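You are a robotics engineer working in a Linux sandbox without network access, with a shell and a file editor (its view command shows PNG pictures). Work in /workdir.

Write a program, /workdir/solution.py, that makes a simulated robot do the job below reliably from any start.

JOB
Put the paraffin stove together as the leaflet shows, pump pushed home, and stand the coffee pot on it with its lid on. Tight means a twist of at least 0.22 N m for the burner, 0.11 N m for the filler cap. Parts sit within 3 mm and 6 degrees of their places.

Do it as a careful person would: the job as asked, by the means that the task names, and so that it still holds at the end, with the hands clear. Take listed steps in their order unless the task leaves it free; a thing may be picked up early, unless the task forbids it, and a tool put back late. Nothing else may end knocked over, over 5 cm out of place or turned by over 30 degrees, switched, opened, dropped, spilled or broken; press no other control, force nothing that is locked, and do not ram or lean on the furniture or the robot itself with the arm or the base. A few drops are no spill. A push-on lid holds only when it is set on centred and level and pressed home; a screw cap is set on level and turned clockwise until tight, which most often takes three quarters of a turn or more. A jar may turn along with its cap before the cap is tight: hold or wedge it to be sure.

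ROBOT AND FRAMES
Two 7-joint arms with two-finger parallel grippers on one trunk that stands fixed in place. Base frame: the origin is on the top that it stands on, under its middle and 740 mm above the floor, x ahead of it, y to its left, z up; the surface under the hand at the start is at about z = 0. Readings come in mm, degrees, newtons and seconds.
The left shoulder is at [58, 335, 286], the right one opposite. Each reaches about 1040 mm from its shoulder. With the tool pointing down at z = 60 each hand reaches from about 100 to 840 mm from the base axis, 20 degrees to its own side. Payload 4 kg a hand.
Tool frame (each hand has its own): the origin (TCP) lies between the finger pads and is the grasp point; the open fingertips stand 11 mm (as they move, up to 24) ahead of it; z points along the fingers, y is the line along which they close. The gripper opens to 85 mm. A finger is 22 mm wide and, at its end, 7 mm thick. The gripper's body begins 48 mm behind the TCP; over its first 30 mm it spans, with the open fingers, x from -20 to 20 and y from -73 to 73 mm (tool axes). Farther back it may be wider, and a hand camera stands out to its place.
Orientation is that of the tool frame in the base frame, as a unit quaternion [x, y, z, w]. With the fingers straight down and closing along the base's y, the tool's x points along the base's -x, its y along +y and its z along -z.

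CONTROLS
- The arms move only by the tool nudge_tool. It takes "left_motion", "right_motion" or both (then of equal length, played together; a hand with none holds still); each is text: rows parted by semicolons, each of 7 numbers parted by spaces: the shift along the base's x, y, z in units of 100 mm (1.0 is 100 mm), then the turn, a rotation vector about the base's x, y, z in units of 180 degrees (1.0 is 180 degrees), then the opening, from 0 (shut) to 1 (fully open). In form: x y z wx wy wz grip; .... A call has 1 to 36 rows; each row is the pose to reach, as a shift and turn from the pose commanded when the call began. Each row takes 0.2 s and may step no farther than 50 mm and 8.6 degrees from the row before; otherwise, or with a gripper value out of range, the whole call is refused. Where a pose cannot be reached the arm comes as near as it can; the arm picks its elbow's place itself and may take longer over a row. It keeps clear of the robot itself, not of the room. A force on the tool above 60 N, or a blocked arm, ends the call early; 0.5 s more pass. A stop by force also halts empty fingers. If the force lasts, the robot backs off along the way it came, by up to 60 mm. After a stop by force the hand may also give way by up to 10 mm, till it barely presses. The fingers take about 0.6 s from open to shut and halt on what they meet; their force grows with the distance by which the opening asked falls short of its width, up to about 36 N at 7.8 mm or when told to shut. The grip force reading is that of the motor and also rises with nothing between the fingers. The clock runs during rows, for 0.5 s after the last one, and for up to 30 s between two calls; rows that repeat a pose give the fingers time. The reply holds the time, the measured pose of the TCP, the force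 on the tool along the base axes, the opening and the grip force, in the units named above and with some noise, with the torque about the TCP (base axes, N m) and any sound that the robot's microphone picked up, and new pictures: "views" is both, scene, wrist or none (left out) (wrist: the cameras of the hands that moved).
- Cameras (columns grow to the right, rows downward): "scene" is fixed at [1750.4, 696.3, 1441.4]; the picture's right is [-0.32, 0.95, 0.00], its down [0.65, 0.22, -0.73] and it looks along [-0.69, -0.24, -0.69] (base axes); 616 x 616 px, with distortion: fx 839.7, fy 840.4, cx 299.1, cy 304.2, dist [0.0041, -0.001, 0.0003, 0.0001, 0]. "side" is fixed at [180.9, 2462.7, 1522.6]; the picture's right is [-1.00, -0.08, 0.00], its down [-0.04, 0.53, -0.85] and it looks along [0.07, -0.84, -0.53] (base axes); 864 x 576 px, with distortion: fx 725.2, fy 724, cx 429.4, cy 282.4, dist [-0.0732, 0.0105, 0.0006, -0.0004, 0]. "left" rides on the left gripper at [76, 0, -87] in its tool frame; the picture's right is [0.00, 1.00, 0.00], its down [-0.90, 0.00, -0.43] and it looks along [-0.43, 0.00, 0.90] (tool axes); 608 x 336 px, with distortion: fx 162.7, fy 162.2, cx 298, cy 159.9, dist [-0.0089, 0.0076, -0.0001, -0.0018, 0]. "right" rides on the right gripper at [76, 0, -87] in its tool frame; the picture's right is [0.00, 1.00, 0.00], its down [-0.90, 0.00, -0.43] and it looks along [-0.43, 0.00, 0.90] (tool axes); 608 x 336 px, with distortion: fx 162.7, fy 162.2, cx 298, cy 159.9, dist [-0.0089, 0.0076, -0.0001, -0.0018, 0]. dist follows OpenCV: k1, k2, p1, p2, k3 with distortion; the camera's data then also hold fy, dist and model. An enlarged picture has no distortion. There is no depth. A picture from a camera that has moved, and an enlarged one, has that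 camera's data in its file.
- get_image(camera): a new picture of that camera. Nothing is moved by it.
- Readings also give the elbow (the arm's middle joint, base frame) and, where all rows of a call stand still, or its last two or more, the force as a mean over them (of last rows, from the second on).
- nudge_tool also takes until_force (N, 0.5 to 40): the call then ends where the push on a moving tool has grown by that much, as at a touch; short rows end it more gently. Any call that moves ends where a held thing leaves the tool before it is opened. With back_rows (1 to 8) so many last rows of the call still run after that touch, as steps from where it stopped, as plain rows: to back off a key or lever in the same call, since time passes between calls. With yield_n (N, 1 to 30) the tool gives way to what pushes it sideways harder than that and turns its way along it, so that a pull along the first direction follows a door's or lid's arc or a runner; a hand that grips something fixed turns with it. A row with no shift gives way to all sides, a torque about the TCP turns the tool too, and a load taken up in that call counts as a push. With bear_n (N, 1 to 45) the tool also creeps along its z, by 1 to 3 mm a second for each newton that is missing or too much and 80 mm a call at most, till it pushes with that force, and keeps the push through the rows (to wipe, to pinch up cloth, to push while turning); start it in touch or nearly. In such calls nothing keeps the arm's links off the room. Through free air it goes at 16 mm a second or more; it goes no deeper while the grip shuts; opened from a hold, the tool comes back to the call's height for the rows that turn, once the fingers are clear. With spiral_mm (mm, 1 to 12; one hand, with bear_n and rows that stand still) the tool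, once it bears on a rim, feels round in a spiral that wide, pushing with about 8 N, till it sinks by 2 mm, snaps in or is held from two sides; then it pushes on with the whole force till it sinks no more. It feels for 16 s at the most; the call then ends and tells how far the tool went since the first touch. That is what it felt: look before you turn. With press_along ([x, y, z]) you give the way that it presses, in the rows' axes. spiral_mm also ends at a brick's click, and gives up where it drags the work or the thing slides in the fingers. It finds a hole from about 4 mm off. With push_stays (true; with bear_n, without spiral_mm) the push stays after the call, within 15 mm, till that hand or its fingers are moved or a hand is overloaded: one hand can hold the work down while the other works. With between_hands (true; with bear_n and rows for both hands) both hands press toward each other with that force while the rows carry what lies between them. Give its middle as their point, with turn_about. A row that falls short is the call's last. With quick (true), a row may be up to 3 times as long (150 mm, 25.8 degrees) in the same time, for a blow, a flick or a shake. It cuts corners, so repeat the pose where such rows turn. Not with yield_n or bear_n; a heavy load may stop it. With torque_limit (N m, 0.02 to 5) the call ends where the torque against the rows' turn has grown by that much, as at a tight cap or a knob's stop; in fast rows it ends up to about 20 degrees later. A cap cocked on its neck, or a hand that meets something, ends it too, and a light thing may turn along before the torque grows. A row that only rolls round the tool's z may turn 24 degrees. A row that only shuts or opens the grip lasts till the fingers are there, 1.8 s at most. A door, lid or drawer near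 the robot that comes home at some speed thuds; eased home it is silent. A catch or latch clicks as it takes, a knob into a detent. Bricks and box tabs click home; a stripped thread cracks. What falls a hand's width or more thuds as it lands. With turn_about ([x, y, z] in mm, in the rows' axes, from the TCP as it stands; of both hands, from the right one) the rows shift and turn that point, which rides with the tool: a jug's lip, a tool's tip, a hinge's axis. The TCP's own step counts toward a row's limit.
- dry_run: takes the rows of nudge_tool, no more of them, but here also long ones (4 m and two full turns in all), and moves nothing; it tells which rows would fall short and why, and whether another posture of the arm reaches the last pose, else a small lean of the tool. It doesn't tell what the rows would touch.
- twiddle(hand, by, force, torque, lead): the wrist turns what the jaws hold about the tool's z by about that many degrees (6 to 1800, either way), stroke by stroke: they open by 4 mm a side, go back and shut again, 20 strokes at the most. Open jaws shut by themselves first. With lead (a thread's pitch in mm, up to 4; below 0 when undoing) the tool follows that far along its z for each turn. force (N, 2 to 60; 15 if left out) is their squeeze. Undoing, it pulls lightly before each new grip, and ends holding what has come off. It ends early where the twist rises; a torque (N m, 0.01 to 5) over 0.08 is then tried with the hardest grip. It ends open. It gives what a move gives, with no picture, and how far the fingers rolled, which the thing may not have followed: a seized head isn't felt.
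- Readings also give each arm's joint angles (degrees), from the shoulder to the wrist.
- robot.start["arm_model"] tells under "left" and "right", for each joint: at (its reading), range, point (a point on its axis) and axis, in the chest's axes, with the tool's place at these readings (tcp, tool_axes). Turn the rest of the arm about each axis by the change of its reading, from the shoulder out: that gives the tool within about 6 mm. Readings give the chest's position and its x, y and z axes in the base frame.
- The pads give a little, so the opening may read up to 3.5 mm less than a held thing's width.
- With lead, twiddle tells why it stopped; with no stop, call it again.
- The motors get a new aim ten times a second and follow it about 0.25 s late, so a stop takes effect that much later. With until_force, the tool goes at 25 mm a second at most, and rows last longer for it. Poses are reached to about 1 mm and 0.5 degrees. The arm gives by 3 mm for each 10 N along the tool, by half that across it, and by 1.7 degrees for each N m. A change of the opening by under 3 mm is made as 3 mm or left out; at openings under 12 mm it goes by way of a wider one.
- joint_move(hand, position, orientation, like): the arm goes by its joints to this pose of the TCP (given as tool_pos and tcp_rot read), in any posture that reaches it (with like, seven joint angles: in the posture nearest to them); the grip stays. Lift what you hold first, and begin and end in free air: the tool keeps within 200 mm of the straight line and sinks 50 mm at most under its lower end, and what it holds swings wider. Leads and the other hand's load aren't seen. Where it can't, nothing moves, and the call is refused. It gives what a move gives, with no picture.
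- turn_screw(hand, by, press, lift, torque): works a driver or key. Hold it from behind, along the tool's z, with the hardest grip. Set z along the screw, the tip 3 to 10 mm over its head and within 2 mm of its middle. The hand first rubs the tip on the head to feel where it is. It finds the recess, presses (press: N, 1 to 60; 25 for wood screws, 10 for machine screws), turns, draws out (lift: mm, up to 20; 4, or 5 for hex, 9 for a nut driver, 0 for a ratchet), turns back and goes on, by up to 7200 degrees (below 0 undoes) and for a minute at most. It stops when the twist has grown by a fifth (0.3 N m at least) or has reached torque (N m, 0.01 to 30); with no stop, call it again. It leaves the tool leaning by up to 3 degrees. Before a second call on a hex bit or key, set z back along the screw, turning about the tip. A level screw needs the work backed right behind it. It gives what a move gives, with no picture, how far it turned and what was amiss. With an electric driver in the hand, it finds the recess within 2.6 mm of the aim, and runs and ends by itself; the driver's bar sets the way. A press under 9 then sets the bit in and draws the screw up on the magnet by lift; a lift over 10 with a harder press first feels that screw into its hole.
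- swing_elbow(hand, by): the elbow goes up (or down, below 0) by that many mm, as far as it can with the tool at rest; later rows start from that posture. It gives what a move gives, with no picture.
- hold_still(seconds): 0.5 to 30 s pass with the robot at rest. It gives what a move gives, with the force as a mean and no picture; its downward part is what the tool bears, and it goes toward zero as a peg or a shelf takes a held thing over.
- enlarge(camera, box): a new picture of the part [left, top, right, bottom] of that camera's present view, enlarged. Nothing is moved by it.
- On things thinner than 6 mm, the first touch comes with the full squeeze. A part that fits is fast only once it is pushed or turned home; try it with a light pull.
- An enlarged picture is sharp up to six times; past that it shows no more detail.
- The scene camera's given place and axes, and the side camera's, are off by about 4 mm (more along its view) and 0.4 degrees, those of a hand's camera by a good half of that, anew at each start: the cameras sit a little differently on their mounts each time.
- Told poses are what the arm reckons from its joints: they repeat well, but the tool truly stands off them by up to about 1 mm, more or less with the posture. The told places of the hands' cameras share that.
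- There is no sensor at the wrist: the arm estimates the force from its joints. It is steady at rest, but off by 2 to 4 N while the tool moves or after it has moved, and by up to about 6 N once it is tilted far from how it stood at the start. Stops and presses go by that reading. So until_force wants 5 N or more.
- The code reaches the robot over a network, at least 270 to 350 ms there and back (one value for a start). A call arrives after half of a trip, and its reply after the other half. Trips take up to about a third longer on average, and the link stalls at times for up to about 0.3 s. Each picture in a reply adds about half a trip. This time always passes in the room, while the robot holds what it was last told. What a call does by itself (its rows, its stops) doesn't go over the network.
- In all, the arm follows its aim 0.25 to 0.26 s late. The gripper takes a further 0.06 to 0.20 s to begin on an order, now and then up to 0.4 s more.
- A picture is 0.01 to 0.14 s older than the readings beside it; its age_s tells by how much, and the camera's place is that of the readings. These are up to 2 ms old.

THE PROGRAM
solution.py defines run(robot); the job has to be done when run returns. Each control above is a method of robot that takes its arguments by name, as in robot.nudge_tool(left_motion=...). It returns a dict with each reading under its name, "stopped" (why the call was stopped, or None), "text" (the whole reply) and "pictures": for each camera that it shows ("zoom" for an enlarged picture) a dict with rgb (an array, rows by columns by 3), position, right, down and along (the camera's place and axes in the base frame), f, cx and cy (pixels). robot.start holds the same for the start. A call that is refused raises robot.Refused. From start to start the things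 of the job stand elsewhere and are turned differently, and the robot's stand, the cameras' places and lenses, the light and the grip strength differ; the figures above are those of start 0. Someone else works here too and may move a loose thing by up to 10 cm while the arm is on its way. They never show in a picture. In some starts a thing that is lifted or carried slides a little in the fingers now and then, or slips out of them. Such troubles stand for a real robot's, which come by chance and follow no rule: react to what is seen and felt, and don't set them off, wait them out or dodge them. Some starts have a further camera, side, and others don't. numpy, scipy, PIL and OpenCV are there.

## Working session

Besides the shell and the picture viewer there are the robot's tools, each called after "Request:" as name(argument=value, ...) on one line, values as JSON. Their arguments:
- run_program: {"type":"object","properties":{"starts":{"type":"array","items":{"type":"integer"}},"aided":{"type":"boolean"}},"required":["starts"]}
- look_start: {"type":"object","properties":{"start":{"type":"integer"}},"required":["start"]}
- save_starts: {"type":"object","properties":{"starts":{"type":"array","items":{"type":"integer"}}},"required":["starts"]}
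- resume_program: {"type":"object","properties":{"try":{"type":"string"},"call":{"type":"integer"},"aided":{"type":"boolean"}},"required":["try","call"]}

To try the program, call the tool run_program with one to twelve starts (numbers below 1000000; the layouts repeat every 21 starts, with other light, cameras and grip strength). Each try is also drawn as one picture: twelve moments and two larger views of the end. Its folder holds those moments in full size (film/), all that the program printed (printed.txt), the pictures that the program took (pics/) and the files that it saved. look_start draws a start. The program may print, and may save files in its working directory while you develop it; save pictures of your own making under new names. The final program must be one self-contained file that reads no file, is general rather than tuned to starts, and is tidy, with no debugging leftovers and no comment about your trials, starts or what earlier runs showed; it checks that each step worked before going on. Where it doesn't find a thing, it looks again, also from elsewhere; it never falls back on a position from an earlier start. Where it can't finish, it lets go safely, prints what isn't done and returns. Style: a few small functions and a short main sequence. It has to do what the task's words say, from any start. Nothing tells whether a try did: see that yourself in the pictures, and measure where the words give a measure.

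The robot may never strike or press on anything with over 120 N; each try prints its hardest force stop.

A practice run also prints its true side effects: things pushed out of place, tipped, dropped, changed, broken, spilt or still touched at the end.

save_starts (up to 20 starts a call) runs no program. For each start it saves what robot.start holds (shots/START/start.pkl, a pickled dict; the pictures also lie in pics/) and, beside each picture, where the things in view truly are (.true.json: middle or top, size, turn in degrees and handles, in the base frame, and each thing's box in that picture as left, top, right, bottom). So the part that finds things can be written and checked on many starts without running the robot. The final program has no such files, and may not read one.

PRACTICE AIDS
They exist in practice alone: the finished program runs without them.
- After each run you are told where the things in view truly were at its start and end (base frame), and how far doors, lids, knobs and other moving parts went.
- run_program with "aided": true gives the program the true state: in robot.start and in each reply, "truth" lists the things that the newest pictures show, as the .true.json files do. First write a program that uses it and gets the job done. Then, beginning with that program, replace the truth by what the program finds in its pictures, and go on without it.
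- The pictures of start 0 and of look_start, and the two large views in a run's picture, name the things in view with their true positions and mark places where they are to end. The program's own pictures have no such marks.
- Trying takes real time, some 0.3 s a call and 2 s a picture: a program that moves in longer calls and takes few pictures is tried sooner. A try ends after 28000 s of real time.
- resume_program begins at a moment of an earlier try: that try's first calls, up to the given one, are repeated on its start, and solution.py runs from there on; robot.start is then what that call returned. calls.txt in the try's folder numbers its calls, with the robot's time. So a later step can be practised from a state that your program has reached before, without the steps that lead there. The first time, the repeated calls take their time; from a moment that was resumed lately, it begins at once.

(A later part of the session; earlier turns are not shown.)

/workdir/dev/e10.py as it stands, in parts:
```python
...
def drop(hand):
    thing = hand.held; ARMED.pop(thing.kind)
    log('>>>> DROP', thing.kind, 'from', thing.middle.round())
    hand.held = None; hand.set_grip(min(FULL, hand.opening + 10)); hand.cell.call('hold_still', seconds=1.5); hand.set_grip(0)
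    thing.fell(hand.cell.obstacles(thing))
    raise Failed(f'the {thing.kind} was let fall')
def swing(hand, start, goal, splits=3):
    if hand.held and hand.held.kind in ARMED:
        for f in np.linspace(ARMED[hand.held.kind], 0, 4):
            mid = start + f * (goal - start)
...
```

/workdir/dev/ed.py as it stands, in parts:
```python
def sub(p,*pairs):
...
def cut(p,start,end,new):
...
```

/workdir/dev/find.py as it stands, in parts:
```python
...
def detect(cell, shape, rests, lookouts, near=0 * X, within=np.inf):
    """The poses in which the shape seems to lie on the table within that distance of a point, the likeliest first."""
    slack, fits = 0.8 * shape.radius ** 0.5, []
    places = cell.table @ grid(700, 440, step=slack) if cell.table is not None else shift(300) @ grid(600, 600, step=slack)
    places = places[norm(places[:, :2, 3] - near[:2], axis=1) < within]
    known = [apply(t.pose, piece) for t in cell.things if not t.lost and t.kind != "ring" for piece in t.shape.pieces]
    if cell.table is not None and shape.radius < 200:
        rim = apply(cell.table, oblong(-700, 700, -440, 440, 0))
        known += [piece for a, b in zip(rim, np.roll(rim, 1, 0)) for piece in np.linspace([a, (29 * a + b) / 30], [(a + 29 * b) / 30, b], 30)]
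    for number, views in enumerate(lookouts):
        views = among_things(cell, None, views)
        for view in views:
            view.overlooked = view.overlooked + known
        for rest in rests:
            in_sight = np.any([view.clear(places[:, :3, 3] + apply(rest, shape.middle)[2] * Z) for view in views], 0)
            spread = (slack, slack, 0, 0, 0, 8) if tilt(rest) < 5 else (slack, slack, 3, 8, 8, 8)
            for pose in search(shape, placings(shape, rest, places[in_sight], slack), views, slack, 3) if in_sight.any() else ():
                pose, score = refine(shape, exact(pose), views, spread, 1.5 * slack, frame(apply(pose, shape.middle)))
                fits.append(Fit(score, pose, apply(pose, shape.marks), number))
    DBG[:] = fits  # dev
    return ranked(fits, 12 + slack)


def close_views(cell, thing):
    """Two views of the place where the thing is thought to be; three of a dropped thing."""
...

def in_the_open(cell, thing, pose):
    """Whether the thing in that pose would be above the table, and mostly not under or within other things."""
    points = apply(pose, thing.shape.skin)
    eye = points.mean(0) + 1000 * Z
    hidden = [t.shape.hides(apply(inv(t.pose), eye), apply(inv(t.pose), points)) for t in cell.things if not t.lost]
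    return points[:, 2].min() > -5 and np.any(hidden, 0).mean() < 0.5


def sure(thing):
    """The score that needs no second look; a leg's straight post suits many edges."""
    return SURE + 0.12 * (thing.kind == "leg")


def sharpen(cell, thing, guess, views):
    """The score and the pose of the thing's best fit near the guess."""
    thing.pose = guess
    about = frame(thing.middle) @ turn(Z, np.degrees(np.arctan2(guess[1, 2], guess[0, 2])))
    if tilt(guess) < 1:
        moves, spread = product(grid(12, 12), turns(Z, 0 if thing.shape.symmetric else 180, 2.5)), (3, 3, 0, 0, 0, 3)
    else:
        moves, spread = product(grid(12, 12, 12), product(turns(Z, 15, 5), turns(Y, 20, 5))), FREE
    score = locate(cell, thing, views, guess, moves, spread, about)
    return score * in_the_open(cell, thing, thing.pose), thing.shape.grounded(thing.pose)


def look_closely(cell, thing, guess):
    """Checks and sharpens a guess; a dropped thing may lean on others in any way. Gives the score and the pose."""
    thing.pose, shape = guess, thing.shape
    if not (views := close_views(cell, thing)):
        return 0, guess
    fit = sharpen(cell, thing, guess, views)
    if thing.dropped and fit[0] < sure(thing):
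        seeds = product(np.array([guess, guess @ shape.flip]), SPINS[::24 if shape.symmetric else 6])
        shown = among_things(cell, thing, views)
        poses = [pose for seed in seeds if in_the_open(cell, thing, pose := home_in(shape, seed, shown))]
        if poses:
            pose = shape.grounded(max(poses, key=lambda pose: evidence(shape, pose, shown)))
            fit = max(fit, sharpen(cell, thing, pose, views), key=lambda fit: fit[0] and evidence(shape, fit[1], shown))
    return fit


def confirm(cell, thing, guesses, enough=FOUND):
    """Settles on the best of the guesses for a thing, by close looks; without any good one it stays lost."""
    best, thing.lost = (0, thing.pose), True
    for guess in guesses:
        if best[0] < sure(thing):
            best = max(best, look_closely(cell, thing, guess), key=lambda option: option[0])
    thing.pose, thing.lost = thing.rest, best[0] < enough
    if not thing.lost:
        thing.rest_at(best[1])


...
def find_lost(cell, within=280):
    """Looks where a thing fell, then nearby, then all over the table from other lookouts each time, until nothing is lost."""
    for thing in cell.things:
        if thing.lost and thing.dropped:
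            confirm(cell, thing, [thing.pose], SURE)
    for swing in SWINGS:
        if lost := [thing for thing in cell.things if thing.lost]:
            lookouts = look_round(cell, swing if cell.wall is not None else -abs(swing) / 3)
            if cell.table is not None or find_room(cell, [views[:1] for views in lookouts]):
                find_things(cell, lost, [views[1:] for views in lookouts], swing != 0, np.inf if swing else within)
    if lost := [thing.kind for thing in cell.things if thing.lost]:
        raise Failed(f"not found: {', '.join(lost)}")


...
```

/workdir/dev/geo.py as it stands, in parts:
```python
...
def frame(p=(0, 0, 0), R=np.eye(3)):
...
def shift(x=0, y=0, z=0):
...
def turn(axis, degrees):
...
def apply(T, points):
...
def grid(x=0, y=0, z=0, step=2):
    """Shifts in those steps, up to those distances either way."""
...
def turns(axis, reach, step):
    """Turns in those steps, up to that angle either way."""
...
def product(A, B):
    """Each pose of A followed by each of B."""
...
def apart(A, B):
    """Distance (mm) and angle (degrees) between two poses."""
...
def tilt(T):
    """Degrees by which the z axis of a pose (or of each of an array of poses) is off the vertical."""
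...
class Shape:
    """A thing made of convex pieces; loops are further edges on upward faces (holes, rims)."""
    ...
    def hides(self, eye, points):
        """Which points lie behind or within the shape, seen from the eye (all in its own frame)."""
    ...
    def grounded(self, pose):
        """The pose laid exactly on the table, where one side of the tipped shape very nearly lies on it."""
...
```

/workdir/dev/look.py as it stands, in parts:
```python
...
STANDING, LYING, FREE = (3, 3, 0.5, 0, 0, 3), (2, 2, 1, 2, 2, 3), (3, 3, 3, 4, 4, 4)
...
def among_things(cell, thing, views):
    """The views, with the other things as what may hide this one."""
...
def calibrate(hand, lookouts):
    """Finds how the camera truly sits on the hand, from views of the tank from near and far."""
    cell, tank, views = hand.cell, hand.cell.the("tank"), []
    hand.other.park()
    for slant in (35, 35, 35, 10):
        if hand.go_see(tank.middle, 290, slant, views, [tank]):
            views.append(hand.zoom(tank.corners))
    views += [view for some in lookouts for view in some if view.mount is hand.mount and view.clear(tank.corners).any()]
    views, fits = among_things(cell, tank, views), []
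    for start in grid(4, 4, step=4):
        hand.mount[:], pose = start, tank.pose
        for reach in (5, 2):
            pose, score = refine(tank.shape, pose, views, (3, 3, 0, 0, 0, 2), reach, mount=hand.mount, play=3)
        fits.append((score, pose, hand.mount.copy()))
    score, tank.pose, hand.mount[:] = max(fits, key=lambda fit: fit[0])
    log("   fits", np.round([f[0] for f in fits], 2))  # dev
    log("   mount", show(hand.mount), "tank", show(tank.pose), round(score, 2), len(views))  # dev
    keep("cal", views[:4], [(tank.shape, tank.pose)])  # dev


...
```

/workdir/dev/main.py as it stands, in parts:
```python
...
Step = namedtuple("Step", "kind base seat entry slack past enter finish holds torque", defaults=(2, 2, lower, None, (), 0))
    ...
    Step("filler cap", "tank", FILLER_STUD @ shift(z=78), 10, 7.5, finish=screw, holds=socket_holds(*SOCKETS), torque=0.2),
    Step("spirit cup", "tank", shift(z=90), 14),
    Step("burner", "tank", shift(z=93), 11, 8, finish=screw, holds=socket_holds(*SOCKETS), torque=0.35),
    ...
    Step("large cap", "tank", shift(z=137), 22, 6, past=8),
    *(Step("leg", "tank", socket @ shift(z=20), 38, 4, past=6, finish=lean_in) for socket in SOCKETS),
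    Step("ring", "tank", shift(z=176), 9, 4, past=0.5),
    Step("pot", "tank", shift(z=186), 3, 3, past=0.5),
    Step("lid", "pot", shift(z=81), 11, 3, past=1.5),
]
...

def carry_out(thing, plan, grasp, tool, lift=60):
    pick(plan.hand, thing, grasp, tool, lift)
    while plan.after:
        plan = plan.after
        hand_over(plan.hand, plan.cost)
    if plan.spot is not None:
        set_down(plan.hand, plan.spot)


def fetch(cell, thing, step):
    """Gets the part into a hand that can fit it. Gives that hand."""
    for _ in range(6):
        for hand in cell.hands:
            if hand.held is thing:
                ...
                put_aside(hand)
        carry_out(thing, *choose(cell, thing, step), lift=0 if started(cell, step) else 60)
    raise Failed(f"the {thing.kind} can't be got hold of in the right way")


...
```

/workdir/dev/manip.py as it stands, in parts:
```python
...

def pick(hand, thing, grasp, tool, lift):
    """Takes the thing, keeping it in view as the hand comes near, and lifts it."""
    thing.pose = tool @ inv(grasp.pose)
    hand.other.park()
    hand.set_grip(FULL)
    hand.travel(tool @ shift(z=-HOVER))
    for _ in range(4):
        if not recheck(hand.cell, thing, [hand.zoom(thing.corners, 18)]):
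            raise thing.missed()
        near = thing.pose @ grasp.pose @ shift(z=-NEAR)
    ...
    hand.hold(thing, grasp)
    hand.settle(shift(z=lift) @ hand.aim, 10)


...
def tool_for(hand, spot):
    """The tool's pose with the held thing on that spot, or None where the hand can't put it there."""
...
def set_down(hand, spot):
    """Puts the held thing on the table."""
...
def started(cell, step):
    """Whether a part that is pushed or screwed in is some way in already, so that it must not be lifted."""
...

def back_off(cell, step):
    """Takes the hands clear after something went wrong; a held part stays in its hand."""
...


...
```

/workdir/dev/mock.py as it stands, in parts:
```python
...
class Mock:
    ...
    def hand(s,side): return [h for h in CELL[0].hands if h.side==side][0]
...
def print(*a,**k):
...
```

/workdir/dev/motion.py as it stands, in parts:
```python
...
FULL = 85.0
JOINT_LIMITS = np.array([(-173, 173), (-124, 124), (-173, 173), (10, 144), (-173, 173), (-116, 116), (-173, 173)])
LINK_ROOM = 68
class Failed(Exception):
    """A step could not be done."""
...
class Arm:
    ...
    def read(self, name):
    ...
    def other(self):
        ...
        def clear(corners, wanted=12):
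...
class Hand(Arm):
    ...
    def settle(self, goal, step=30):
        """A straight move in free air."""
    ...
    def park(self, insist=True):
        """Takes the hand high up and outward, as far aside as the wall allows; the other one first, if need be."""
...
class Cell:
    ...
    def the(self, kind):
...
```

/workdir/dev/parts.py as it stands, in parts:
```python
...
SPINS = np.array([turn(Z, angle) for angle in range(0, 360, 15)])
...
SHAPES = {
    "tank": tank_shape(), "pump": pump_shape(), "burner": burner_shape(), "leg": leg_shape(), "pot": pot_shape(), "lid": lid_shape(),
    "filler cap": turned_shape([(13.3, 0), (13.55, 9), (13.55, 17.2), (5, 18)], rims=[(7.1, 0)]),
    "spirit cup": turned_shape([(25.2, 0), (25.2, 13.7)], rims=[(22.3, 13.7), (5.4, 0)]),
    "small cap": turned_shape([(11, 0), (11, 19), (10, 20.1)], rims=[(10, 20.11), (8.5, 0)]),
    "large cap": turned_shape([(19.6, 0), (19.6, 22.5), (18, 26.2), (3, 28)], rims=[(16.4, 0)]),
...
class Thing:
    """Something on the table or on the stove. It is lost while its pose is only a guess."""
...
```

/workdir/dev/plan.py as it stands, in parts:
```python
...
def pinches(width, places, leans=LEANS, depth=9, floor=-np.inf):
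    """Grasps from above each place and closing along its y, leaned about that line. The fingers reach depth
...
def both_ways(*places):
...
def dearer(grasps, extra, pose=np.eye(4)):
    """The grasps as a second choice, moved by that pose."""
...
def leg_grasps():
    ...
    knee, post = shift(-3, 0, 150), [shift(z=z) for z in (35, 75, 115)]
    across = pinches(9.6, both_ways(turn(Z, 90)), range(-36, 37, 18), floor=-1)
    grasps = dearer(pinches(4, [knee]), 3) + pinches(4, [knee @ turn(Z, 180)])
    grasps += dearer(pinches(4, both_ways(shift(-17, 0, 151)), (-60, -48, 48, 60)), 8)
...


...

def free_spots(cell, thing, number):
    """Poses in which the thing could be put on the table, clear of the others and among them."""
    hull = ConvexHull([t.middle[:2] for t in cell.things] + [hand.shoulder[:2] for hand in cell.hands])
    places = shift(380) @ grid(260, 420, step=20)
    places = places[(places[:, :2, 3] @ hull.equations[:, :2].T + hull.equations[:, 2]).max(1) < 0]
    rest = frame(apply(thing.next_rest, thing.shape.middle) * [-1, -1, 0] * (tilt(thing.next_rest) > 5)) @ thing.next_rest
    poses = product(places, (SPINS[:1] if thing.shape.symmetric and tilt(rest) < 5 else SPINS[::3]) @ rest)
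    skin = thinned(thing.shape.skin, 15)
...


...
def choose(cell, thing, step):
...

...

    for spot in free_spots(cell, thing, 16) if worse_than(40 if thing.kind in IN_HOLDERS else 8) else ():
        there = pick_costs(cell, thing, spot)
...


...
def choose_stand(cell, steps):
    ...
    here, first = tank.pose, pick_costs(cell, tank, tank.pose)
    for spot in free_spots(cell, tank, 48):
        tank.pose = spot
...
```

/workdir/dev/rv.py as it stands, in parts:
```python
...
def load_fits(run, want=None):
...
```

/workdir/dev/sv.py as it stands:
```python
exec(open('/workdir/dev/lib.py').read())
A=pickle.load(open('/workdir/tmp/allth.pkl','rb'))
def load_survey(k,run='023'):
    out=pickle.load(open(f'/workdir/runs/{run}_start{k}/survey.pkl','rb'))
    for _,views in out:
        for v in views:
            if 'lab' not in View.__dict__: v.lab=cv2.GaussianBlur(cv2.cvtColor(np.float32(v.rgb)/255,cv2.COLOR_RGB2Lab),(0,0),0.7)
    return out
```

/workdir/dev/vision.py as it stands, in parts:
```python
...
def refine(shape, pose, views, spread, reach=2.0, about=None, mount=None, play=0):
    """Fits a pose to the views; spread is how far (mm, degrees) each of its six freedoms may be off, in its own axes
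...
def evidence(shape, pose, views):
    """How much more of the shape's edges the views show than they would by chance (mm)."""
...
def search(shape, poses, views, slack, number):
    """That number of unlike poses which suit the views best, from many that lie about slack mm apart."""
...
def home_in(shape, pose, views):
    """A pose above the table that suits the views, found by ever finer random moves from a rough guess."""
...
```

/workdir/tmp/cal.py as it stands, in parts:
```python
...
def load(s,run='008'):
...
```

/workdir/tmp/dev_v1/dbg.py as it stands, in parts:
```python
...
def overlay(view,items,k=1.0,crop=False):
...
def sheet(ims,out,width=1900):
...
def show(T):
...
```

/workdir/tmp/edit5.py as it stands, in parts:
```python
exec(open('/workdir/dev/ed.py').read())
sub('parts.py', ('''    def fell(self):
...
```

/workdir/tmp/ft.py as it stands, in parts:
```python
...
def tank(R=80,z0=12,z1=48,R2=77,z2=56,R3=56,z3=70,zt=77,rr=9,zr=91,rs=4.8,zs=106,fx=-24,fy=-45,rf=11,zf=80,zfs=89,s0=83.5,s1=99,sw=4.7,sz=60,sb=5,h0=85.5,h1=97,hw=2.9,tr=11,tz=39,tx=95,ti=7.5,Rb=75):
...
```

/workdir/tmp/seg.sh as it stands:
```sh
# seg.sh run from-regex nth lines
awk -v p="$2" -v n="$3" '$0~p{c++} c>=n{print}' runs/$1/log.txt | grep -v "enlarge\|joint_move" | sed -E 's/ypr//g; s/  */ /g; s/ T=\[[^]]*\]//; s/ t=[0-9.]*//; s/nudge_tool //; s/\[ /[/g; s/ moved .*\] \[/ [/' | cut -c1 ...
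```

```bash
cd /workdir && cp -r dev tmp/dev_bak6
cat > tmp/caltest.py <<'E'
import sys
exec(open('/workdir/dev/rv.py').read())
rng=np.random.default_rng(1); shape=SHAPES['tank']
def old(pose0,views,mount):
    fits=[]
    for start in grid(4,4,step=4):
        mount[:],pose=start,pose0
        for reach in (5,2): pose,score=refine(shape,pose,views,(3,3,0,0,0,2),reach,mount=mount,play=3)
        fits.append((score,pose,mount.copy()))
    return fits
def new(pose0,views,mount):
    fits=[]
    for start in grid(4,4,step=4):
        mount[:]=start
        pose,=search(shape,pose0@product(grid(14,14),turns(Z,3,1.5)),views[:4],8,1)
        for reach in (8,4,2): pose,score=refine(shape,pose,views,(3,3,0,0,0,2),reach,mount=mount,play=3)
        fits.append((score,pose,mount.copy()))
    return fits
for run in sys.argv[1:]:
    F=load_fits(run,lambda e:e['kind']=='cal' and e['n']<3)
    good=F[2][1]
    for n,(k,pose,views) in F.items():
        mount=np.eye(4)
        for v in views: v.mount=mount
        pose0=good@shift(*rng.normal(0,4,2))@turn(Z,rng.normal(0,1))
        out=[]
        for f in (old,new):
            t=time.time(); fits=f(pose0,views,mount); s=np.array([x[0] for x in fits]); b=max(fits,key=lambda x:x[0])
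            out.append(f'{s.max():.2f} x{(s>s.max()-.02).sum()} {time.time()-t:.0f}s')
        print(run,n,apart(pose0,good)[0].round(1),*out,show(b[2]),sep=' | ',flush=True)
E
(OMP_NUM_THREADS=1 timeout 560 python3 tmp/caltest.py 028_start111 028_start106 028_start107 028_start109 028_start118 > tmp/c1.txt &  OMP_NUM_THREADS=1 timeout 560 python3 tmp/caltest.py 028_start105 028_start108 028_start110 028_start112 027_start93 > tmp/c2.txt; wait); cat tmp/c1.txt tmp/c2.txt
```

```text
028_start111 | 1 | 3.6 | 0.65 x8 3s | 0.65 x9 8s | [0.27 2.72 0.64] ypr [-0.03 -0.16  0.22]
028_start111 | 2 | 6.3 | 0.66 x2 3s | 0.66 x8 7s | [ 2.76 -0.22  3.07] ypr [ 0.2  -0.14 -0.14]
028_start106 | 1 | 3.2 | 0.60 x6 3s | 0.60 x8 8s | [-6.49  0.38  6.06] ypr [-1.12  1.52  0.08]
028_start106 | 2 | 1.2 | 0.57 x7 3s | 0.57 x9 8s | [-1.78  1.31 -5.32] ypr [-0.13 -0.19 -0.04]
028_start107 | 1 | 3.0 | 0.62 x7 3s | 0.62 x9 9s | [ 0.27  2.15 -3.33] ypr [ 0.37 -0.33  0.35]
028_start107 | 2 | 2.4 | 0.53 x8 3s | 0.53 x9 8s | [-0.37 -1.13 -0.27] ypr [-0.01  0.23 -0.06]
028_start109 | 1 | 3.3 | 0.62 x5 3s | 0.62 x9 8s | [-1.18  1.2   0.57] ypr [-0.56  0.14  0.23]
028_start109 | 2 | 5.3 | 0.50 x2 3s | 0.50 x9 8s | [ 3.78  2.14 -2.58] ypr [-0.73  0.09  0.16]
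028_start118 | 1 | 13.2 | 0.14 x6 3s | 0.59 x9 8s | [ 0.64 -1.09  1.97] ypr [-0.27  0.15 -0.12]
028_start118 | 2 | 1.9 | 0.67 x8 3s | 0.67 x9 8s | [-4.76  1.11  1.19] ypr [-0.74  0.88  0.19]
028_start105 | 1 | 3.6 | 0.58 x5 3s | 0.57 x9 7s | [-0.29  0.87 -2.74] ypr [ 0.35 -0.2  -0.07]
028_start105 | 2 | 6.3 | 0.53 x3 3s | 0.53 x9 6s | [-1.99 -0.26  0.35] ypr [-0.21  0.31  0.04]
028_start108 | 1 | 3.2 | 0.63 x8 3s | 0.63 x9 8s | [-1.3   1.85  1.27] ypr [-0.33  0.45  0.12]
028_start108 | 2 | 1.2 | 0.67 x9 3s | 0.67 x9 8s | [-1.48  1.34 -2.78] ypr [-0.48  0.31 -0.07]
028_start110 | 1 | 3.0 | 0.59 x6 3s | 0.59 x8 8s | [ 6.81  4.14 -0.69] ypr [ 1.41 -1.51  0.14]
028_start110 | 2 | 2.4 | 0.64 x6 3s | 0.64 x8 8s | [-3.23  0.4   0.17] ypr [ 0.16  0.06 -0.03]
028_start112 | 1 | 3.3 | 0.66 x4 3s | 0.66 x9 8s | [3.72 3.   1.2 ] ypr [ 0.42 -0.68  0.34]
028_start112 | 2 | 5.3 | 0.65 x3 3s | 0.65 x9 8s | [ 1.37 -1.68 -5.53] ypr [ 0.66 -0.28 -0.07]
027_start93 | 1 | 13.2 | 0.23 x1 3s | 0.60 x9 7s | [2.39 2.42 0.61] ypr [ 0.54 -0.39 -0.12]
027_start93 | 2 | 1.9 | 0.50 x7 3s | 0.50 x9 7s | [-1.98  2.42 -0.06] ypr [-0.44  0.58 -0.03]
```

```bash
cd /workdir && cat dev/ed.py && cat > tmp/edit6.py <<'E'
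exec(open('/workdir/dev/ed.py').read())
sub('look', '''    views += [view for some in lookouts for view in some if view.mount is hand.mount and view.clear(tank.corners).any()]
    views, fits = among_things(cell, tank, views), []
    for start in grid(4, 4, step=4):
        hand.mount[:], pose = start, tank.pose
        for reach in (5, 2):
            pose, score = refine(tank.shape, pose, views, (3, 3, 0, 0, 0, 2), reach, mount=hand.mount, play=3)
''', '''    far = [view for some in lookouts for view in some if view.mount is hand.mount and view.clear(tank.corners).any()]
    both, fits = among_things(cell, tank, views + far), []
    for hand.mount[:] in grid(4, 4, step=4):
        pose, = search(tank.shape, tank.pose @ product(grid(14, 14), turns(Z, 3, 1.5)), views or far, 8, 1)
        for reach in (8, 4, 2):
            pose, score = refine(tank.shape, pose, both, (3, 3, 0, 0, 0, 2), reach, mount=hand.mount, play=3)
''')
sub('look', 'round(score, 2), len(views))', 'round(score, 2), len(both))')
sub('motion', '(10, 144)', '(26, 144)')
sub('find', '''if not t.lost and t.kind != "ring" for piece''', '''if not t.lost and t.kind not in ("ring", "pump rest") for piece''')
cut('find', 'def in_the_open', 'def sure', '''def plausible(cell, thing, pose):
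    """Whether the thing can be in that pose: where it last was, or else above the table, mostly in the open,
    and with edges of its own rather than those of other things."""
    if norm(apply(pose, thing.shape.marks) - apply(thing.rest, thing.shape.marks), axis=1).max() < 15:
        return True
    points, others = apply(pose, thing.shape.skin), [t for t in cell.things if not t.lost and t is not thing]
    eye = points.mean(0) + 1000 * Z
    hidden = np.any([t.shape.hides(apply(inv(t.pose), eye), apply(inv(t.pose), points)) for t in others], 0)
    borrowed = cKDTree(np.vstack([apply(t.pose, t.shape.points) for t in others])).query(apply(pose, thing.shape.points))[0] < 4
    return points[:, 2].min() > -5 and hidden.mean() < 0.5 and borrowed.mean() < 0.45


''')
sub('find', 'score * in_the_open(cell, thing, thing.pose)', 'score * plausible(cell, thing, thing.pose)')
cut('find', 'def look_closely', 'def confirm', '''def look_closely(cell, thing, guess):
    """Checks and sharpens a guess. A dropped thing may lean on others in any way, and a leg's post may have
    its arm at either end and to any side. Gives the score and the pose."""
    thing.pose, shape = guess, thing.shape
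    if not (views := close_views(cell, thing)):
        return 0, guess
    fit, shown = sharpen(cell, thing, guess, views), among_things(cell, thing, views)

    def bettered(poses):
        poses = sorted((pose for pose in poses if plausible(cell, thing, pose)), key=lambda pose: -evidence(shape, pose, shown))
        fits = [fit] + [sharpen(cell, thing, shape.grounded(pose), views) for pose in poses[:1]]
        return max(fits, key=lambda fit: evidence(shape, fit[1], shown) if fit[0] else -np.inf)

    if thing.dropped and fit[0] < sure(thing):
        fit = bettered(home_in(shape, pose @ spin, shown) for pose in (guess, guess @ shape.flip) for spin in SPINS[::24 if shape.symmetric else 6])
    if thing.dropped and thing.kind == "leg":
        rolls = product(turns(Z, 180, 3), grid(z=30))
        twins = [twin for pose in (fit[1], fit[1] @ shape.flip) for twin in search(shape, pose @ rolls, shown, 3, 3)]
        fit = bettered(refine(shape, twin, shown, FREE, 3, frame(apply(twin, shape.middle)))[0] for twin in twins)
    return fit


''')
sub('find', '''    """Looks where a thing fell, then nearby, then all over the table from other lookouts each time, until nothing is lost."""
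    for thing in cell.things:
        if thing.lost and thing.dropped:
''', '''    """Looks where a thing last was, then nearby, then all over the table from other lookouts each time, until nothing is lost."""
    for thing in cell.things:
        if thing.lost and cell.table is not None:
''')
sub('plan', '''    across = pinches(9.6, both_ways(turn(Z, 90)), range(-36, 37, 18), floor=-1)
''', '''    across = dearer(pinches(9.6, both_ways(turn(Z, 90)), range(-36, 37, 18), floor=-1), 3)
    across += pinches(9.6, both_ways(turn(Z, 90)), range(-36, 37, 18), floor=-7)
''')
sub('plan', '''def free_spots(cell, thing, number):
    """Poses in which the thing could be put on the table, clear of the others and among them."""
''', '''def free_spots(cell, thing, rest, number):
    """Poses in which the thing could be put on the table in that resting pose, clear of the others and among them."""
''')
sub('plan', '''    rest = frame(apply(thing.next_rest, thing.shape.middle) * [-1, -1, 0] * (tilt(thing.next_rest) > 5)) @ thing.next_rest
''', '''    rest = frame(apply(rest, thing.shape.middle) * [-1, -1, 0] * (tilt(rest) > 5)) @ rest
''')
sub('plan', 'free_spots(cell, thing, 16)', 'free_spots(cell, thing, thing.next_rest, 16)')
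sub('plan', 'free_spots(cell, tank, 48)', 'free_spots(cell, tank, tank.next_rest, 48)')
sub('manip', '''    hand.other.park()
    for spot in (hand.held.rest, *free_spots(hand.cell, hand.held, 40)):
        if tool_for(hand, spot) is not None:
            return set_down(hand, spot)
    raise Failed(f"there is no room to put the {hand.held.kind} down")
''', '''    thing = hand.held
    hand.other.park()
    spots = [spot for rest in (thing.next_rest, *thing.tumbles) for spot in free_spots(hand.cell, thing, rest, 40)]
    for spot in [thing.rest] * (not thing.dropped) + spots:
        if tool_for(hand, spot) is not None:
            return set_down(hand, spot)
    raise Failed(f"there is no room to put the {thing.kind} down")
''')
sub('manip', '''def pick(hand, thing, grasp, tool, lift):
    """Takes the thing, keeping it in view as the hand comes near, and lifts it."""''', '''def pick(hand, thing, grasp, tool, lifts):
    """Takes the thing, keeping it in view as the hand comes near, and lifts it by those shifts."""''')
sub('manip', '''    hand.settle(shift(z=lift) @ hand.aim, 10)
''', '''    for lift in lifts:
        hand.settle(frame(lift) @ hand.aim, 10)
''')
sub('manip', '''def back_off(cell, step):''', '''def way_out(cell, step):
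    """The shifts that lift the step's part clear; one that hangs in the mouth of its seat is drawn out first."""
    goal = cell.the(step.base).pose @ step.seat
    *aside, out = apply(inv(goal), cell.the(step.kind).pose[:3, 3])
    hanging = step.kind == "pump" and norm(aside) < 10 and out < step.entry + 5
    return [] if started(cell, step) else [(step.entry + 10 - out) * goal[:3, 2]] * int(hanging) + [60 * Z]


def back_off(cell, step):''')
sub('main', 'def carry_out(thing, plan, grasp, tool, lift=60):\n    pick(plan.hand, thing, grasp, tool, lift)', 'def carry_out(thing, plan, grasp, tool, lifts=(60 * Z,)):\n    pick(plan.hand, thing, grasp, tool, lifts)')
sub('main', 'lift=0 if started(cell, step) else 60)', 'way_out(cell, step))')
sub('main', 'Step("spirit cup", "tank", shift(z=90), 14),', 'Step("spirit cup", "tank", shift(z=90), 14, 5),')
sub('main', '38, 4, past=6', '38, 6, past=6')
sub('main', 'shift(z=176), 9, 4,', 'shift(z=176), 9, 5,')
sub('main', 'shift(z=186), 3, 3,', 'shift(z=186), 3, 8,')
sub('main', 'shift(z=81), 11, 3,', 'shift(z=81), 11, 5,')
E
python3 tmp/edit6.py && cat tmp/mockdrop.py | head -60; ls tmp/*.py
```

```text
def sub(p,*pairs):
    p='/workdir/dev/'+p; s=open(p).read()
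    for a,b in pairs:
        assert s.count(a)==1,(p,a,s.count(a)); s=s.replace(a,b)
    open(p,'w').write(s)
def cut(p,start,end,new):
    p='/workdir/dev/'+p; s=open(p).read(); a=s.index(start); b=s.index(end,a) if end else len(s)
    open(p,'w').write(s[:a]+new+s[b:])
tmp/b1.py
tmp/b2.py
tmp/c1.py
tmp/c2.py
tmp/c3.py
tmp/c4.py
tmp/c5.py
tmp/cal.py
tmp/caltest.py
tmp/d1.py
tmp/d2.py
tmp/d3.py
tmp/drops.py
tmp/edit1.py
tmp/edit2.py
tmp/edit3.py
tmp/edit4.py
tmp/edit5.py
tmp/edit6.py
tmp/f2.py
tmp/f3.py
tmp/f4.py
tmp/f5.py
tmp/fk.py
tmp/ft.py
tmp/lay.py
tmp/lay2.py
tmp/mockdrop.py
tmp/motion_old.py
tmp/plan_view.py
tmp/q1.py
tmp/q2.py
tmp/room.py
tmp/room2.py
tmp/sway.py
tmp/t.py
tmp/t1.py
tmp/tri.py
tmp/v.py
tmp/v1.py
tmp/v2.py
tmp/v3.py
tmp/w.py
tmp/w1.pyTraceback (most recent call last):
  File "/workdir/tmp/edit6.py", line 2, in <module>
    sub('look', '''    views += [view for some in lookouts for view in some if view.mount is hand.mount and view.clear(tank.corners).any()]
    ~~~^^^^^^^^^^^^^^^^^^^^^^^^^^^^^^^^^^^^^^^^^^^^^^^^^^^^^^^^^^^^^^^^^^^^^^^^^^^^^^^^^^^^^^^^^^^^^^^^^^^^^^^^^^^^^^^^^^^^^^^^^^^^^^^^^^^^
        views, fits = among_things(cell, tank, views), []
        ^^^^^^^^^^^^^^^^^^^^^^^^^^^^^^^^^^^^^^^^^^^^^^^^^
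    ...<9 lines>...
                pose, score = refine(tank.shape, pose, both, (3, 3, 0, 0, 0, 2), reach, mount=hand.mount, play=3)
                ^^^^^^^^^^^^^^^^^^^^^^^^^^^^^^^^^^^^^^^^^^^^^^^^^^^^^^^^^^^^^^^^^^^^^^^^^^^^^^^^^^^^^^^^^^^^^^^^^
    ''')
    ^^^^
  File "<string>", line 2, in sub
FileNotFoundError: [Errno 2] No such file or directory: '/workdir/dev/look'
```

```bash
cd /workdir && cat > dev/ed2.py <<'E'
def sub(p,a,b):
    p='/workdir/dev/'+p+'.py'; s=open(p).read()
    assert s.count(a)==1,(p,a,s.count(a)); open(p,'w').write(s.replace(a,b))
def cut(p,start,end,new):
    p='/workdir/dev/'+p+'.py'; s=open(p).read(); a=s.index(start); b=s.index(end,a) if end else len(s)
    open(p,'w').write(s[:a]+new+s[b:])
E
sed -i 's#dev/ed.py#dev/ed2.py#; s/for spot in \[thing.rest\] \* (not thing.dropped) + spots:/for spot in (thing.rest, *spots):/' tmp/edit6.py && python3 tmp/edit6.py && cat tmp/mockdrop.py | head -40; cat tmp/d3.py | head -50
```

```text
# planning check for fallen parts: python3 tmp/mockdrop.py layouts
import sys
exec(open('/workdir/dev/mock.py').read().split("if __name__=='__main__'")[0])
for k in map(int,sys.argv[1:]):
    t0=time.time(); RNG=np.random.default_rng(k); world(k); cell=Cell(Mock(k)); survey(cell); persist(cell,make_room,STEPS[0]); NOTE.clear()
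    legs=0
    for step in STEPS:
        t=cell.the(step.kind); tum=t.tumbles; i=(k+legs)%4 if t.kind=='leg' else RNG.integers(len(tum)>1 and t.kind!="burner",len(tum)); legs+=t.kind=='leg'
        while True:
            c=t.middle[:2]+RNG.uniform(0,1)*(cell.the('tank').middle[:2]-t.middle[:2])+RNG.normal(0,50,2)
            P=shift(*c)@turn(Z,RNG.uniform(0,360))@frame(apply(tum[i],t.shape.middle)*[-1,-1,0])@tum[i]
            if cell.obstacles(t).query(apply(P,t.shape.skin))[0].min()>3 and norm(c-cell.the('tank').middle[:2])>100: break
        t.rest_at(P); t.dropped=True; NOTE.append(f'\n   <{t.kind} {i} room {cell.obstacles(t).query(apply(P,t.shape.skin))[0].min():.0f}>')
        try:
            TRIES=1; persist(cell,assemble,step)
        except Failed as e:
            NOTE.append('GIVE UP'); 
            for h in cell.hands: h.held=None
            cell.things.remove(t); cell.the('tank').shape=cell.the('tank').shape.joined(t.shape,step.seat)
    print(k,f'{time.time()-t0:.0f}s',' '.join(NOTE).replace('neither hand can take the','no hand').replace('\n   ',''),flush=True)
exec(open('/workdir/dev/sv.py').read())
class R: pass
ims=[]
for k in map(int,sys.argv[1:]):
    S=load_survey(k); W=truth_poses(list(A[k].values())); r=R(); r.start=pickle.load(open(f'/workdir/shots/{k}/start.pkl','rb')); cell=Cell(r)
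    tiles=[v[1:] for _,v in S]; area=(W['peg']@shift(145,125),700,440); print('== layout',k)
    truth_world(cell,list(A[k].values())); cell.things=[t for t in cell.things if t.kind not in('burner',)]
    shape=SHAPES['burner']
    pose,votes=detect(cell,shape,[shift(z=9)@turn(Y,68)],tiles,area)
    for f in sorted(DBG,key=lambda f:-f[0])[:7]:
        views=[t for t in tiles if id(t[0].told)==f[3]][0]; c=apply(f[1],shape.middle)
        v=max(among_things(cell,None,views),key=lambda v:len(Trace(shape,f[1],v,1).local))
        im=overlay(v,[(shape,f[1])],3,True); im=cv2.copyMakeBorder(im,20,0,0,max(0,265-im.shape[1]),0)[:300,:265]
        cv2.putText(im,f'{k} {f[0]:.2f} d={norm(c-apply(W["burner"],shape.middle)):.0f}',(2,15),0,0.55,(255,255,255)); ims.append(im)
sheet(ims,'tmp/m.png')
```

```bash
cd /workdir && cat > tmp/legtest.py <<'E'
import sys,re
exec(open('/workdir/dev/rv.py').read())
def keep(*a): pass
def log(*a): pass
class C: pass
for run in sys.argv[1:]:
    L=open(f'runs/{run}/log.txt').read().split('\n')
    F=load_fits(run,lambda e:e['kind'] in('leg',) and len(e['views'])==3)
    allf=[]
    with open(f'runs/{run}/fits.pkl','rb') as f:
        while True:
            try: e=pickle.load(f); allf.append((e['n'],e['kind'],e['pose']))
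            except EOFError: break
    seen=set()
    for n,(k,pose,views) in F.items():
        key=views[0].name
        if key in seen: continue
        seen.add(key)
        cell=C(); cell.hands=[]; cell.things=[]
        for shape,T in views[0].blockers[4:]+views[1].blockers[4:]:
            if any(np.allclose(T,t.pose) for t in cell.things): continue
            t=Thing('peg',T); t.shape=Shape(shape.pieces); cell.things.append(t)
        cell.things.append(Thing('tank',[p for m,k,p in allf if k=='tank' and m<n][-1]))
        for v in views: v.blockers=v.blockers[:4]
        leg=Thing('leg',pose); leg.dropped=leg.lost=True; leg.rest=shift(0,0,900); cell.things.append(leg)
        close_views=lambda c,t:views
        t0=time.time(); s,p=look_closely(cell,leg,pose)
        call=int(os.path.basename(key).split('_')[0])
        ids=[i for i,l in enumerate(L) if re.match(r'#\d+ ',l) and int(l.split()[0][1:])>0 and int(l.split()[0][1:])<=call]
        T=[l.split()[-5:] for l in L[:ids[-1]] if l.startswith('#0 T stove leg') and 20<int(l.split()[-2])<160 and int(l.split()[-3])<60][-1:]
        print(run,n,f'{s:.2f}',apply(p,leg.shape.middle).round(),'tilt',np.degrees(np.arccos(p[2,2])).round(),'truth',T,f'{time.time()-t0:.0f}s',flush=True)
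E
(OMP_NUM_THREADS=1 timeout 560 python3 tmp/legtest.py 028_start107 028_start109 028_start118 028_start105 > tmp/c1.txt 2>&1 &  OMP_NUM_THREADS=1 timeout 560 python3 tmp/legtest.py 028_start110 028_start106 028_start112 > tmp/c2.txt 2>&1; wait); cat tmp/c1.txt tmp/c2.txt
```

```text
028_start107 32 0.31 [333. 224.  83.] tilt 165.0 truth [['421', '-66', '2', '90', '165']] 25s
028_start109 35 0.55 [154.  11. 100.] tilt 3.0 truth [] 23s
028_start109 55 0.46 [206.  96.  78.] tilt 88.0 truth [['184', '109', '28', '88', '0']] 25s
028_start118 22 0.00 [290. 114. 112.] tilt 3.0 truth [['287', '160', '28', '88', '-90']] 22s
028_start118 49 0.62 [383. 123.  99.] tilt 3.0 truth [['287', '159', '28', '88', '-90']] 4s
028_start105 26 0.44 [589. 317.  92.] tilt 151.0 truth [['658', '287', '13', '75', '133']] 22s
028_start105 28 0.60 [658. 288.  12.] tilt 75.0 truth [['580', '160', '7', '71', '45']] 4s
028_start105 50 0.59 [533. 260.  99.] tilt 3.0 truth [['580', '160', '7', '71', '45']] 4s
028_start110 34 0.43 [586. 225.  87.] tilt 157.0 truth [['641', '173', '13', '75', '121']] 25s
028_start110 36 0.68 [642. 173.  12.] tilt 75.0 truth [['521', '401', '7', '71', '-89']] 4s
028_start110 50 0.54 [612. 146.  10.] tilt 96.0 truth [['610', '148', '10', '96', '52']] 21s
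028_start110 52 0.63 [610. 147.  10.] tilt 96.0 truth [['613', '151', '10', '96', '51']] 4s
028_start110 55 0.63 [613. 151.  10.] tilt 96.0 truth [['613', '151', '10', '96', '51']] 5s
028_start106 40 0.61 [444. 394.  98.] tilt 3.0 truth [] 4s
028_start106 55 0.00 [482. 337. 132.] tilt 3.0 truth [['546', '370', '9', '95', '122']] 23s
028_start106 57 0.56 [546. 370.   8.] tilt 95.0 truth [['537', '382', '9', '95', '117']] 24s
028_start106 59 0.58 [546. 370.   8.] tilt 95.0 truth [['534', '385', '9', '95', '114']] 20s
028_start106 63 0.59 [537. 381.   8.] tilt 95.0 truth [['532', '389', '9', '95', '112']] 4s
028_start106 67 0.61 [535. 385.   8.] tilt 95.0 truth [['530', '393', '9', '95', '111']] 5s
028_start106 73 0.62 [532. 389.   9.] tilt 95.0 truth [['525', '404', '9', '95', '105']] 5s
028_start106 77 0.63 [531. 392.   8.] tilt 95.0 truth [['520', '415', '2', '90', '100']] 4s
028_start106 80 0.62 [525. 404.   9.] tilt 95.0 truth [['508', '414', '2', '90', '98']] 4s
028_start106 83 0.59 [520. 415.   2.] tilt 90.0 truth [['508', '414', '2', '90', '98']] 4s
028_start112 34 0.56 [458. 297.  98.] tilt 4.0 truth [] 22s
```

```bash
cd /workdir && python3 - <<'E'
exec(open('/workdir/dev/rv.py').read())
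F=load_fits('028_start109',lambda e:e['n']==55)
k,pose,views=F[55]; shape=SHAPES['leg']
for v in views: v.blockers=v.blockers
true=frame([184,109,28])@turn(Z,-33)@turn(Y,-88)@turn(Z,0)@frame(-shape.middle)
for name,T in (('a',true),('b',true@shape.flip),('f',pose)):
    p,s=refine(shape,T,views,FREE,5,frame(apply(T,shape.middle))); print(name,show(p),s,evidence(shape,p,views),apply(p,shape.middle))
sheet([overlay(v,[(shape,pose)]) for v in views]+[np.ascontiguousarray(v.rgb[::-1,::-1,::-1]) for v in views],'tmp/m.png')
E
```

```text
a [253.46  63.44  50.02] ypr [-35.35 -87.64   1.92] 0.6008101227773839 427.88489098090815 [184.22 109.18  27.86]
b [116.82 153.43  57.1 ] ypr [-13.84 -87.38 160.46] 0.611519126936251 381.67185981022965 [184.09 108.62  28.04]
f [234.03  74.61  15.72] ypr [-36.56  -0.62  -1.97] 0.11884079302938251 -171.91788777857408 [214.47  92.62  97.39]
```

View /workdir/tmp/m.png

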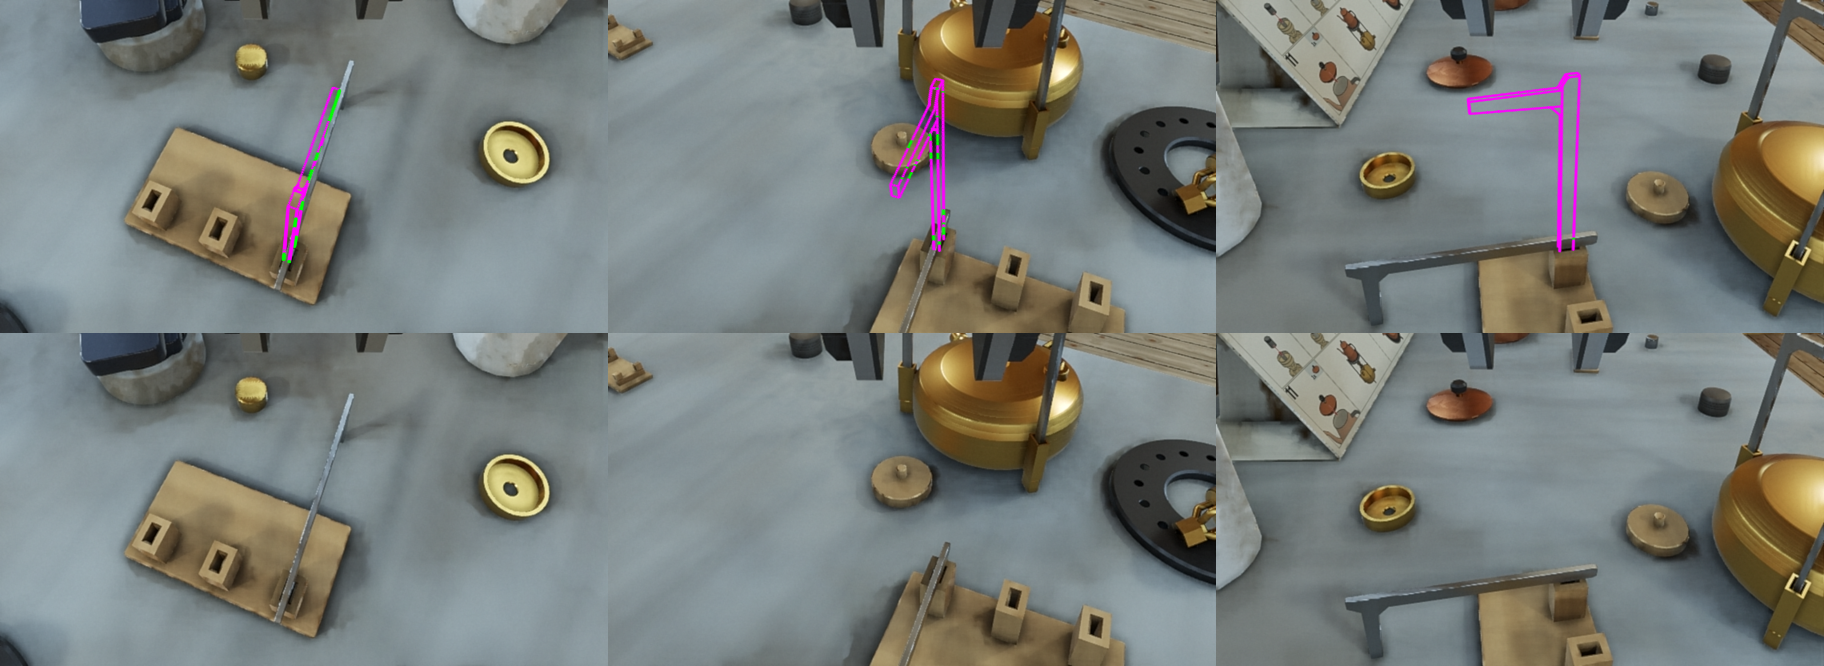

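```bash
cd /workdir && cat > tmp/lt2.py <<'E'
exec(open('/workdir/dev/rv.py').read())
F=load_fits('028_start109',lambda e:e['n']==55)
k,pose,views=F[55]; shape=SHAPES['leg']
c=[home_in(shape,p@s,views) for p in (pose,pose@shape.flip) for s in SPINS[::6]]
for p in c: print(apply(p,shape.middle).round(),p[:3,3].round(),p[:3,2].round(2),round(evidence(shape,p,views)))
p0=max(c,key=lambda p:evidence(shape,p,views))
rolls = product(turns(Z, 180, 3), grid(z=40))
for base in (p0,p0@shape.flip):
    for t in search(shape,base@rolls,views,3,6):
        p=refine(shape,t,views,FREE,3,frame(apply(t,shape.middle)))[0]; print('twin',apply(t,shape.middle).round(),apply(p,shape.middle).round(),p[:3,3].round(),round(evidence(shape,p,views)))
E
python3 tmp/lt2.py
```

```text
[173. 118.  80.] [103. 162.  58.] [ 0.84 -0.55 -0.04] 259
[185.  93.  74.] [124. 152.  58.] [ 0.84 -0.55 -0.05] 168
[206.  96.  80.] [270.  52.  42.] [-0.82  0.55  0.15] 116
[204.  99.  92.] [203. 135.  13.] [-0.17 -0.6   0.78] -47
[184. 127.  73.] [149. 129. 151.] [ 0.61 -0.2  -0.77] -54
[208.  76.  68.] [171.  39. 135.] [ 0.2   0.63 -0.75] 25
[208.  77.  69.] [172.  40. 137.] [ 0.19  0.62 -0.76] 17
[170.  62.  75.] [172.  27. 153.] [ 0.17  0.6  -0.78] -18
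twin [183. 108.  28.] [184. 109.  28.] [117. 153.  57.] 380
twin [187. 110.  28.] [184. 109.  28.] [117. 153.  57.] 381
twin [192. 107.  28.] [190. 105.  28.] [123. 149.  57.] 336
twin [193. 101.  28.] [196. 101.  27.] [128. 146.  56.] 313
twin [187. 113.  29.] [184. 109.  28.] [117. 153.  57.] 383
twin [188. 105.  28.] [186. 107.  28.] [119. 152.  57.] 360
twin [184. 109.  28.] [184. 109.  28.] [253.  63.  50.] 427
twin [184. 106.  28.] [184. 108.  28.] [254.  63.  50.] 412
twin [184. 112.  28.] [184. 109.  28.] [253.  63.  50.] 427
twin [177. 113.  28.] [176. 114.  28.] [246.  69.  50.] 339
twin [190. 104.  28.] [192. 104.  28.] [261.  59.  50.] 339
twin [179. 109.  28.] [185. 110.  28.] [253.  64.  50.] 407
```

```bash
cd /workdir && sed -e 's/^def log(\*a): pass/_p=plausible\ndef plausible(c,t,p):\n    r=_p(c,t,p); print("  pl",apply(p,t.shape.middle).round(),p[:3,3].round(),r); return r/' -e "s/len(e\['views'\])==3/e['n']==55/" tmp/legtest.py > tmp/lt3.py && sed -i 's/^def keep(\*a): pass/def keep(*a): pass\ndef log(*a): print(*a)/' tmp/lt3.py && python3 tmp/lt3.py 028_start109 | cut -c1-150
```

```text
   located leg 0.13 [234.33  74.53  15.94] ypr [-33.1   -0.69  -2.13] moved [-0.78  0.25 -0.84] ypr [ 1.01  0.99 -0.22] [0.13 0.1  0.1  0.1 ]
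  pl [213.  92.  98.] [235.  74.  17.] True
  pl [187. 109.  79.] [117. 153.  57.] True
  pl [242.  47.  85.] [247.  61.   1.] True
  pl [201. 100.  82.] [264.  56.  43.] True
  pl [201.  91. 103.] [200. 126.  24.] True
  pl [158.  79. 107.] [165.  17. 165.] True
  pl [208.  78.  64.] [172.  41. 133.] True
  pl [208.  77.  69.] [172.  40. 137.] True
  pl [167.  57.  77.] [168.  17. 153.] True
   located leg 0.50 [116.82 153.31  57.07] ypr [-160.74   86.03 -127.47] moved [ 0.01 -0.   -0.  ] ypr [-0.06 -0.   -0.  ] [0.5  0.5  0.48 0.47]
  pl [187. 109.  79.] [117. 153.  57.] True
  pl [184. 109.  28.] [117. 153.  57.] False
  pl [184. 109.  28.] [117. 153.  57.] False
  pl [190. 105.  28.] [123. 149.  57.] False
  pl [184. 109.  28.] [253.  63.  50.] True
  pl [185. 110.  28.] [253.  64.  50.] True
  pl [184. 109.  28.] [253.  63.  50.] True
   located leg 0.60 [253.45  63.44  50.07] ypr [-35.85 -87.67   2.42] moved [-5.83 -0.05 -0.97] ypr [-0.1   2.33 -0.  ] [0.6  0.6  0.6  0.53]
  pl [184. 109.  28.] [253.  63.  50.] True
028_start109 55 0.50 [187. 109.  79.] tilt 92.0 truth [['184', '109', '28', '88', '0']] 25s
```

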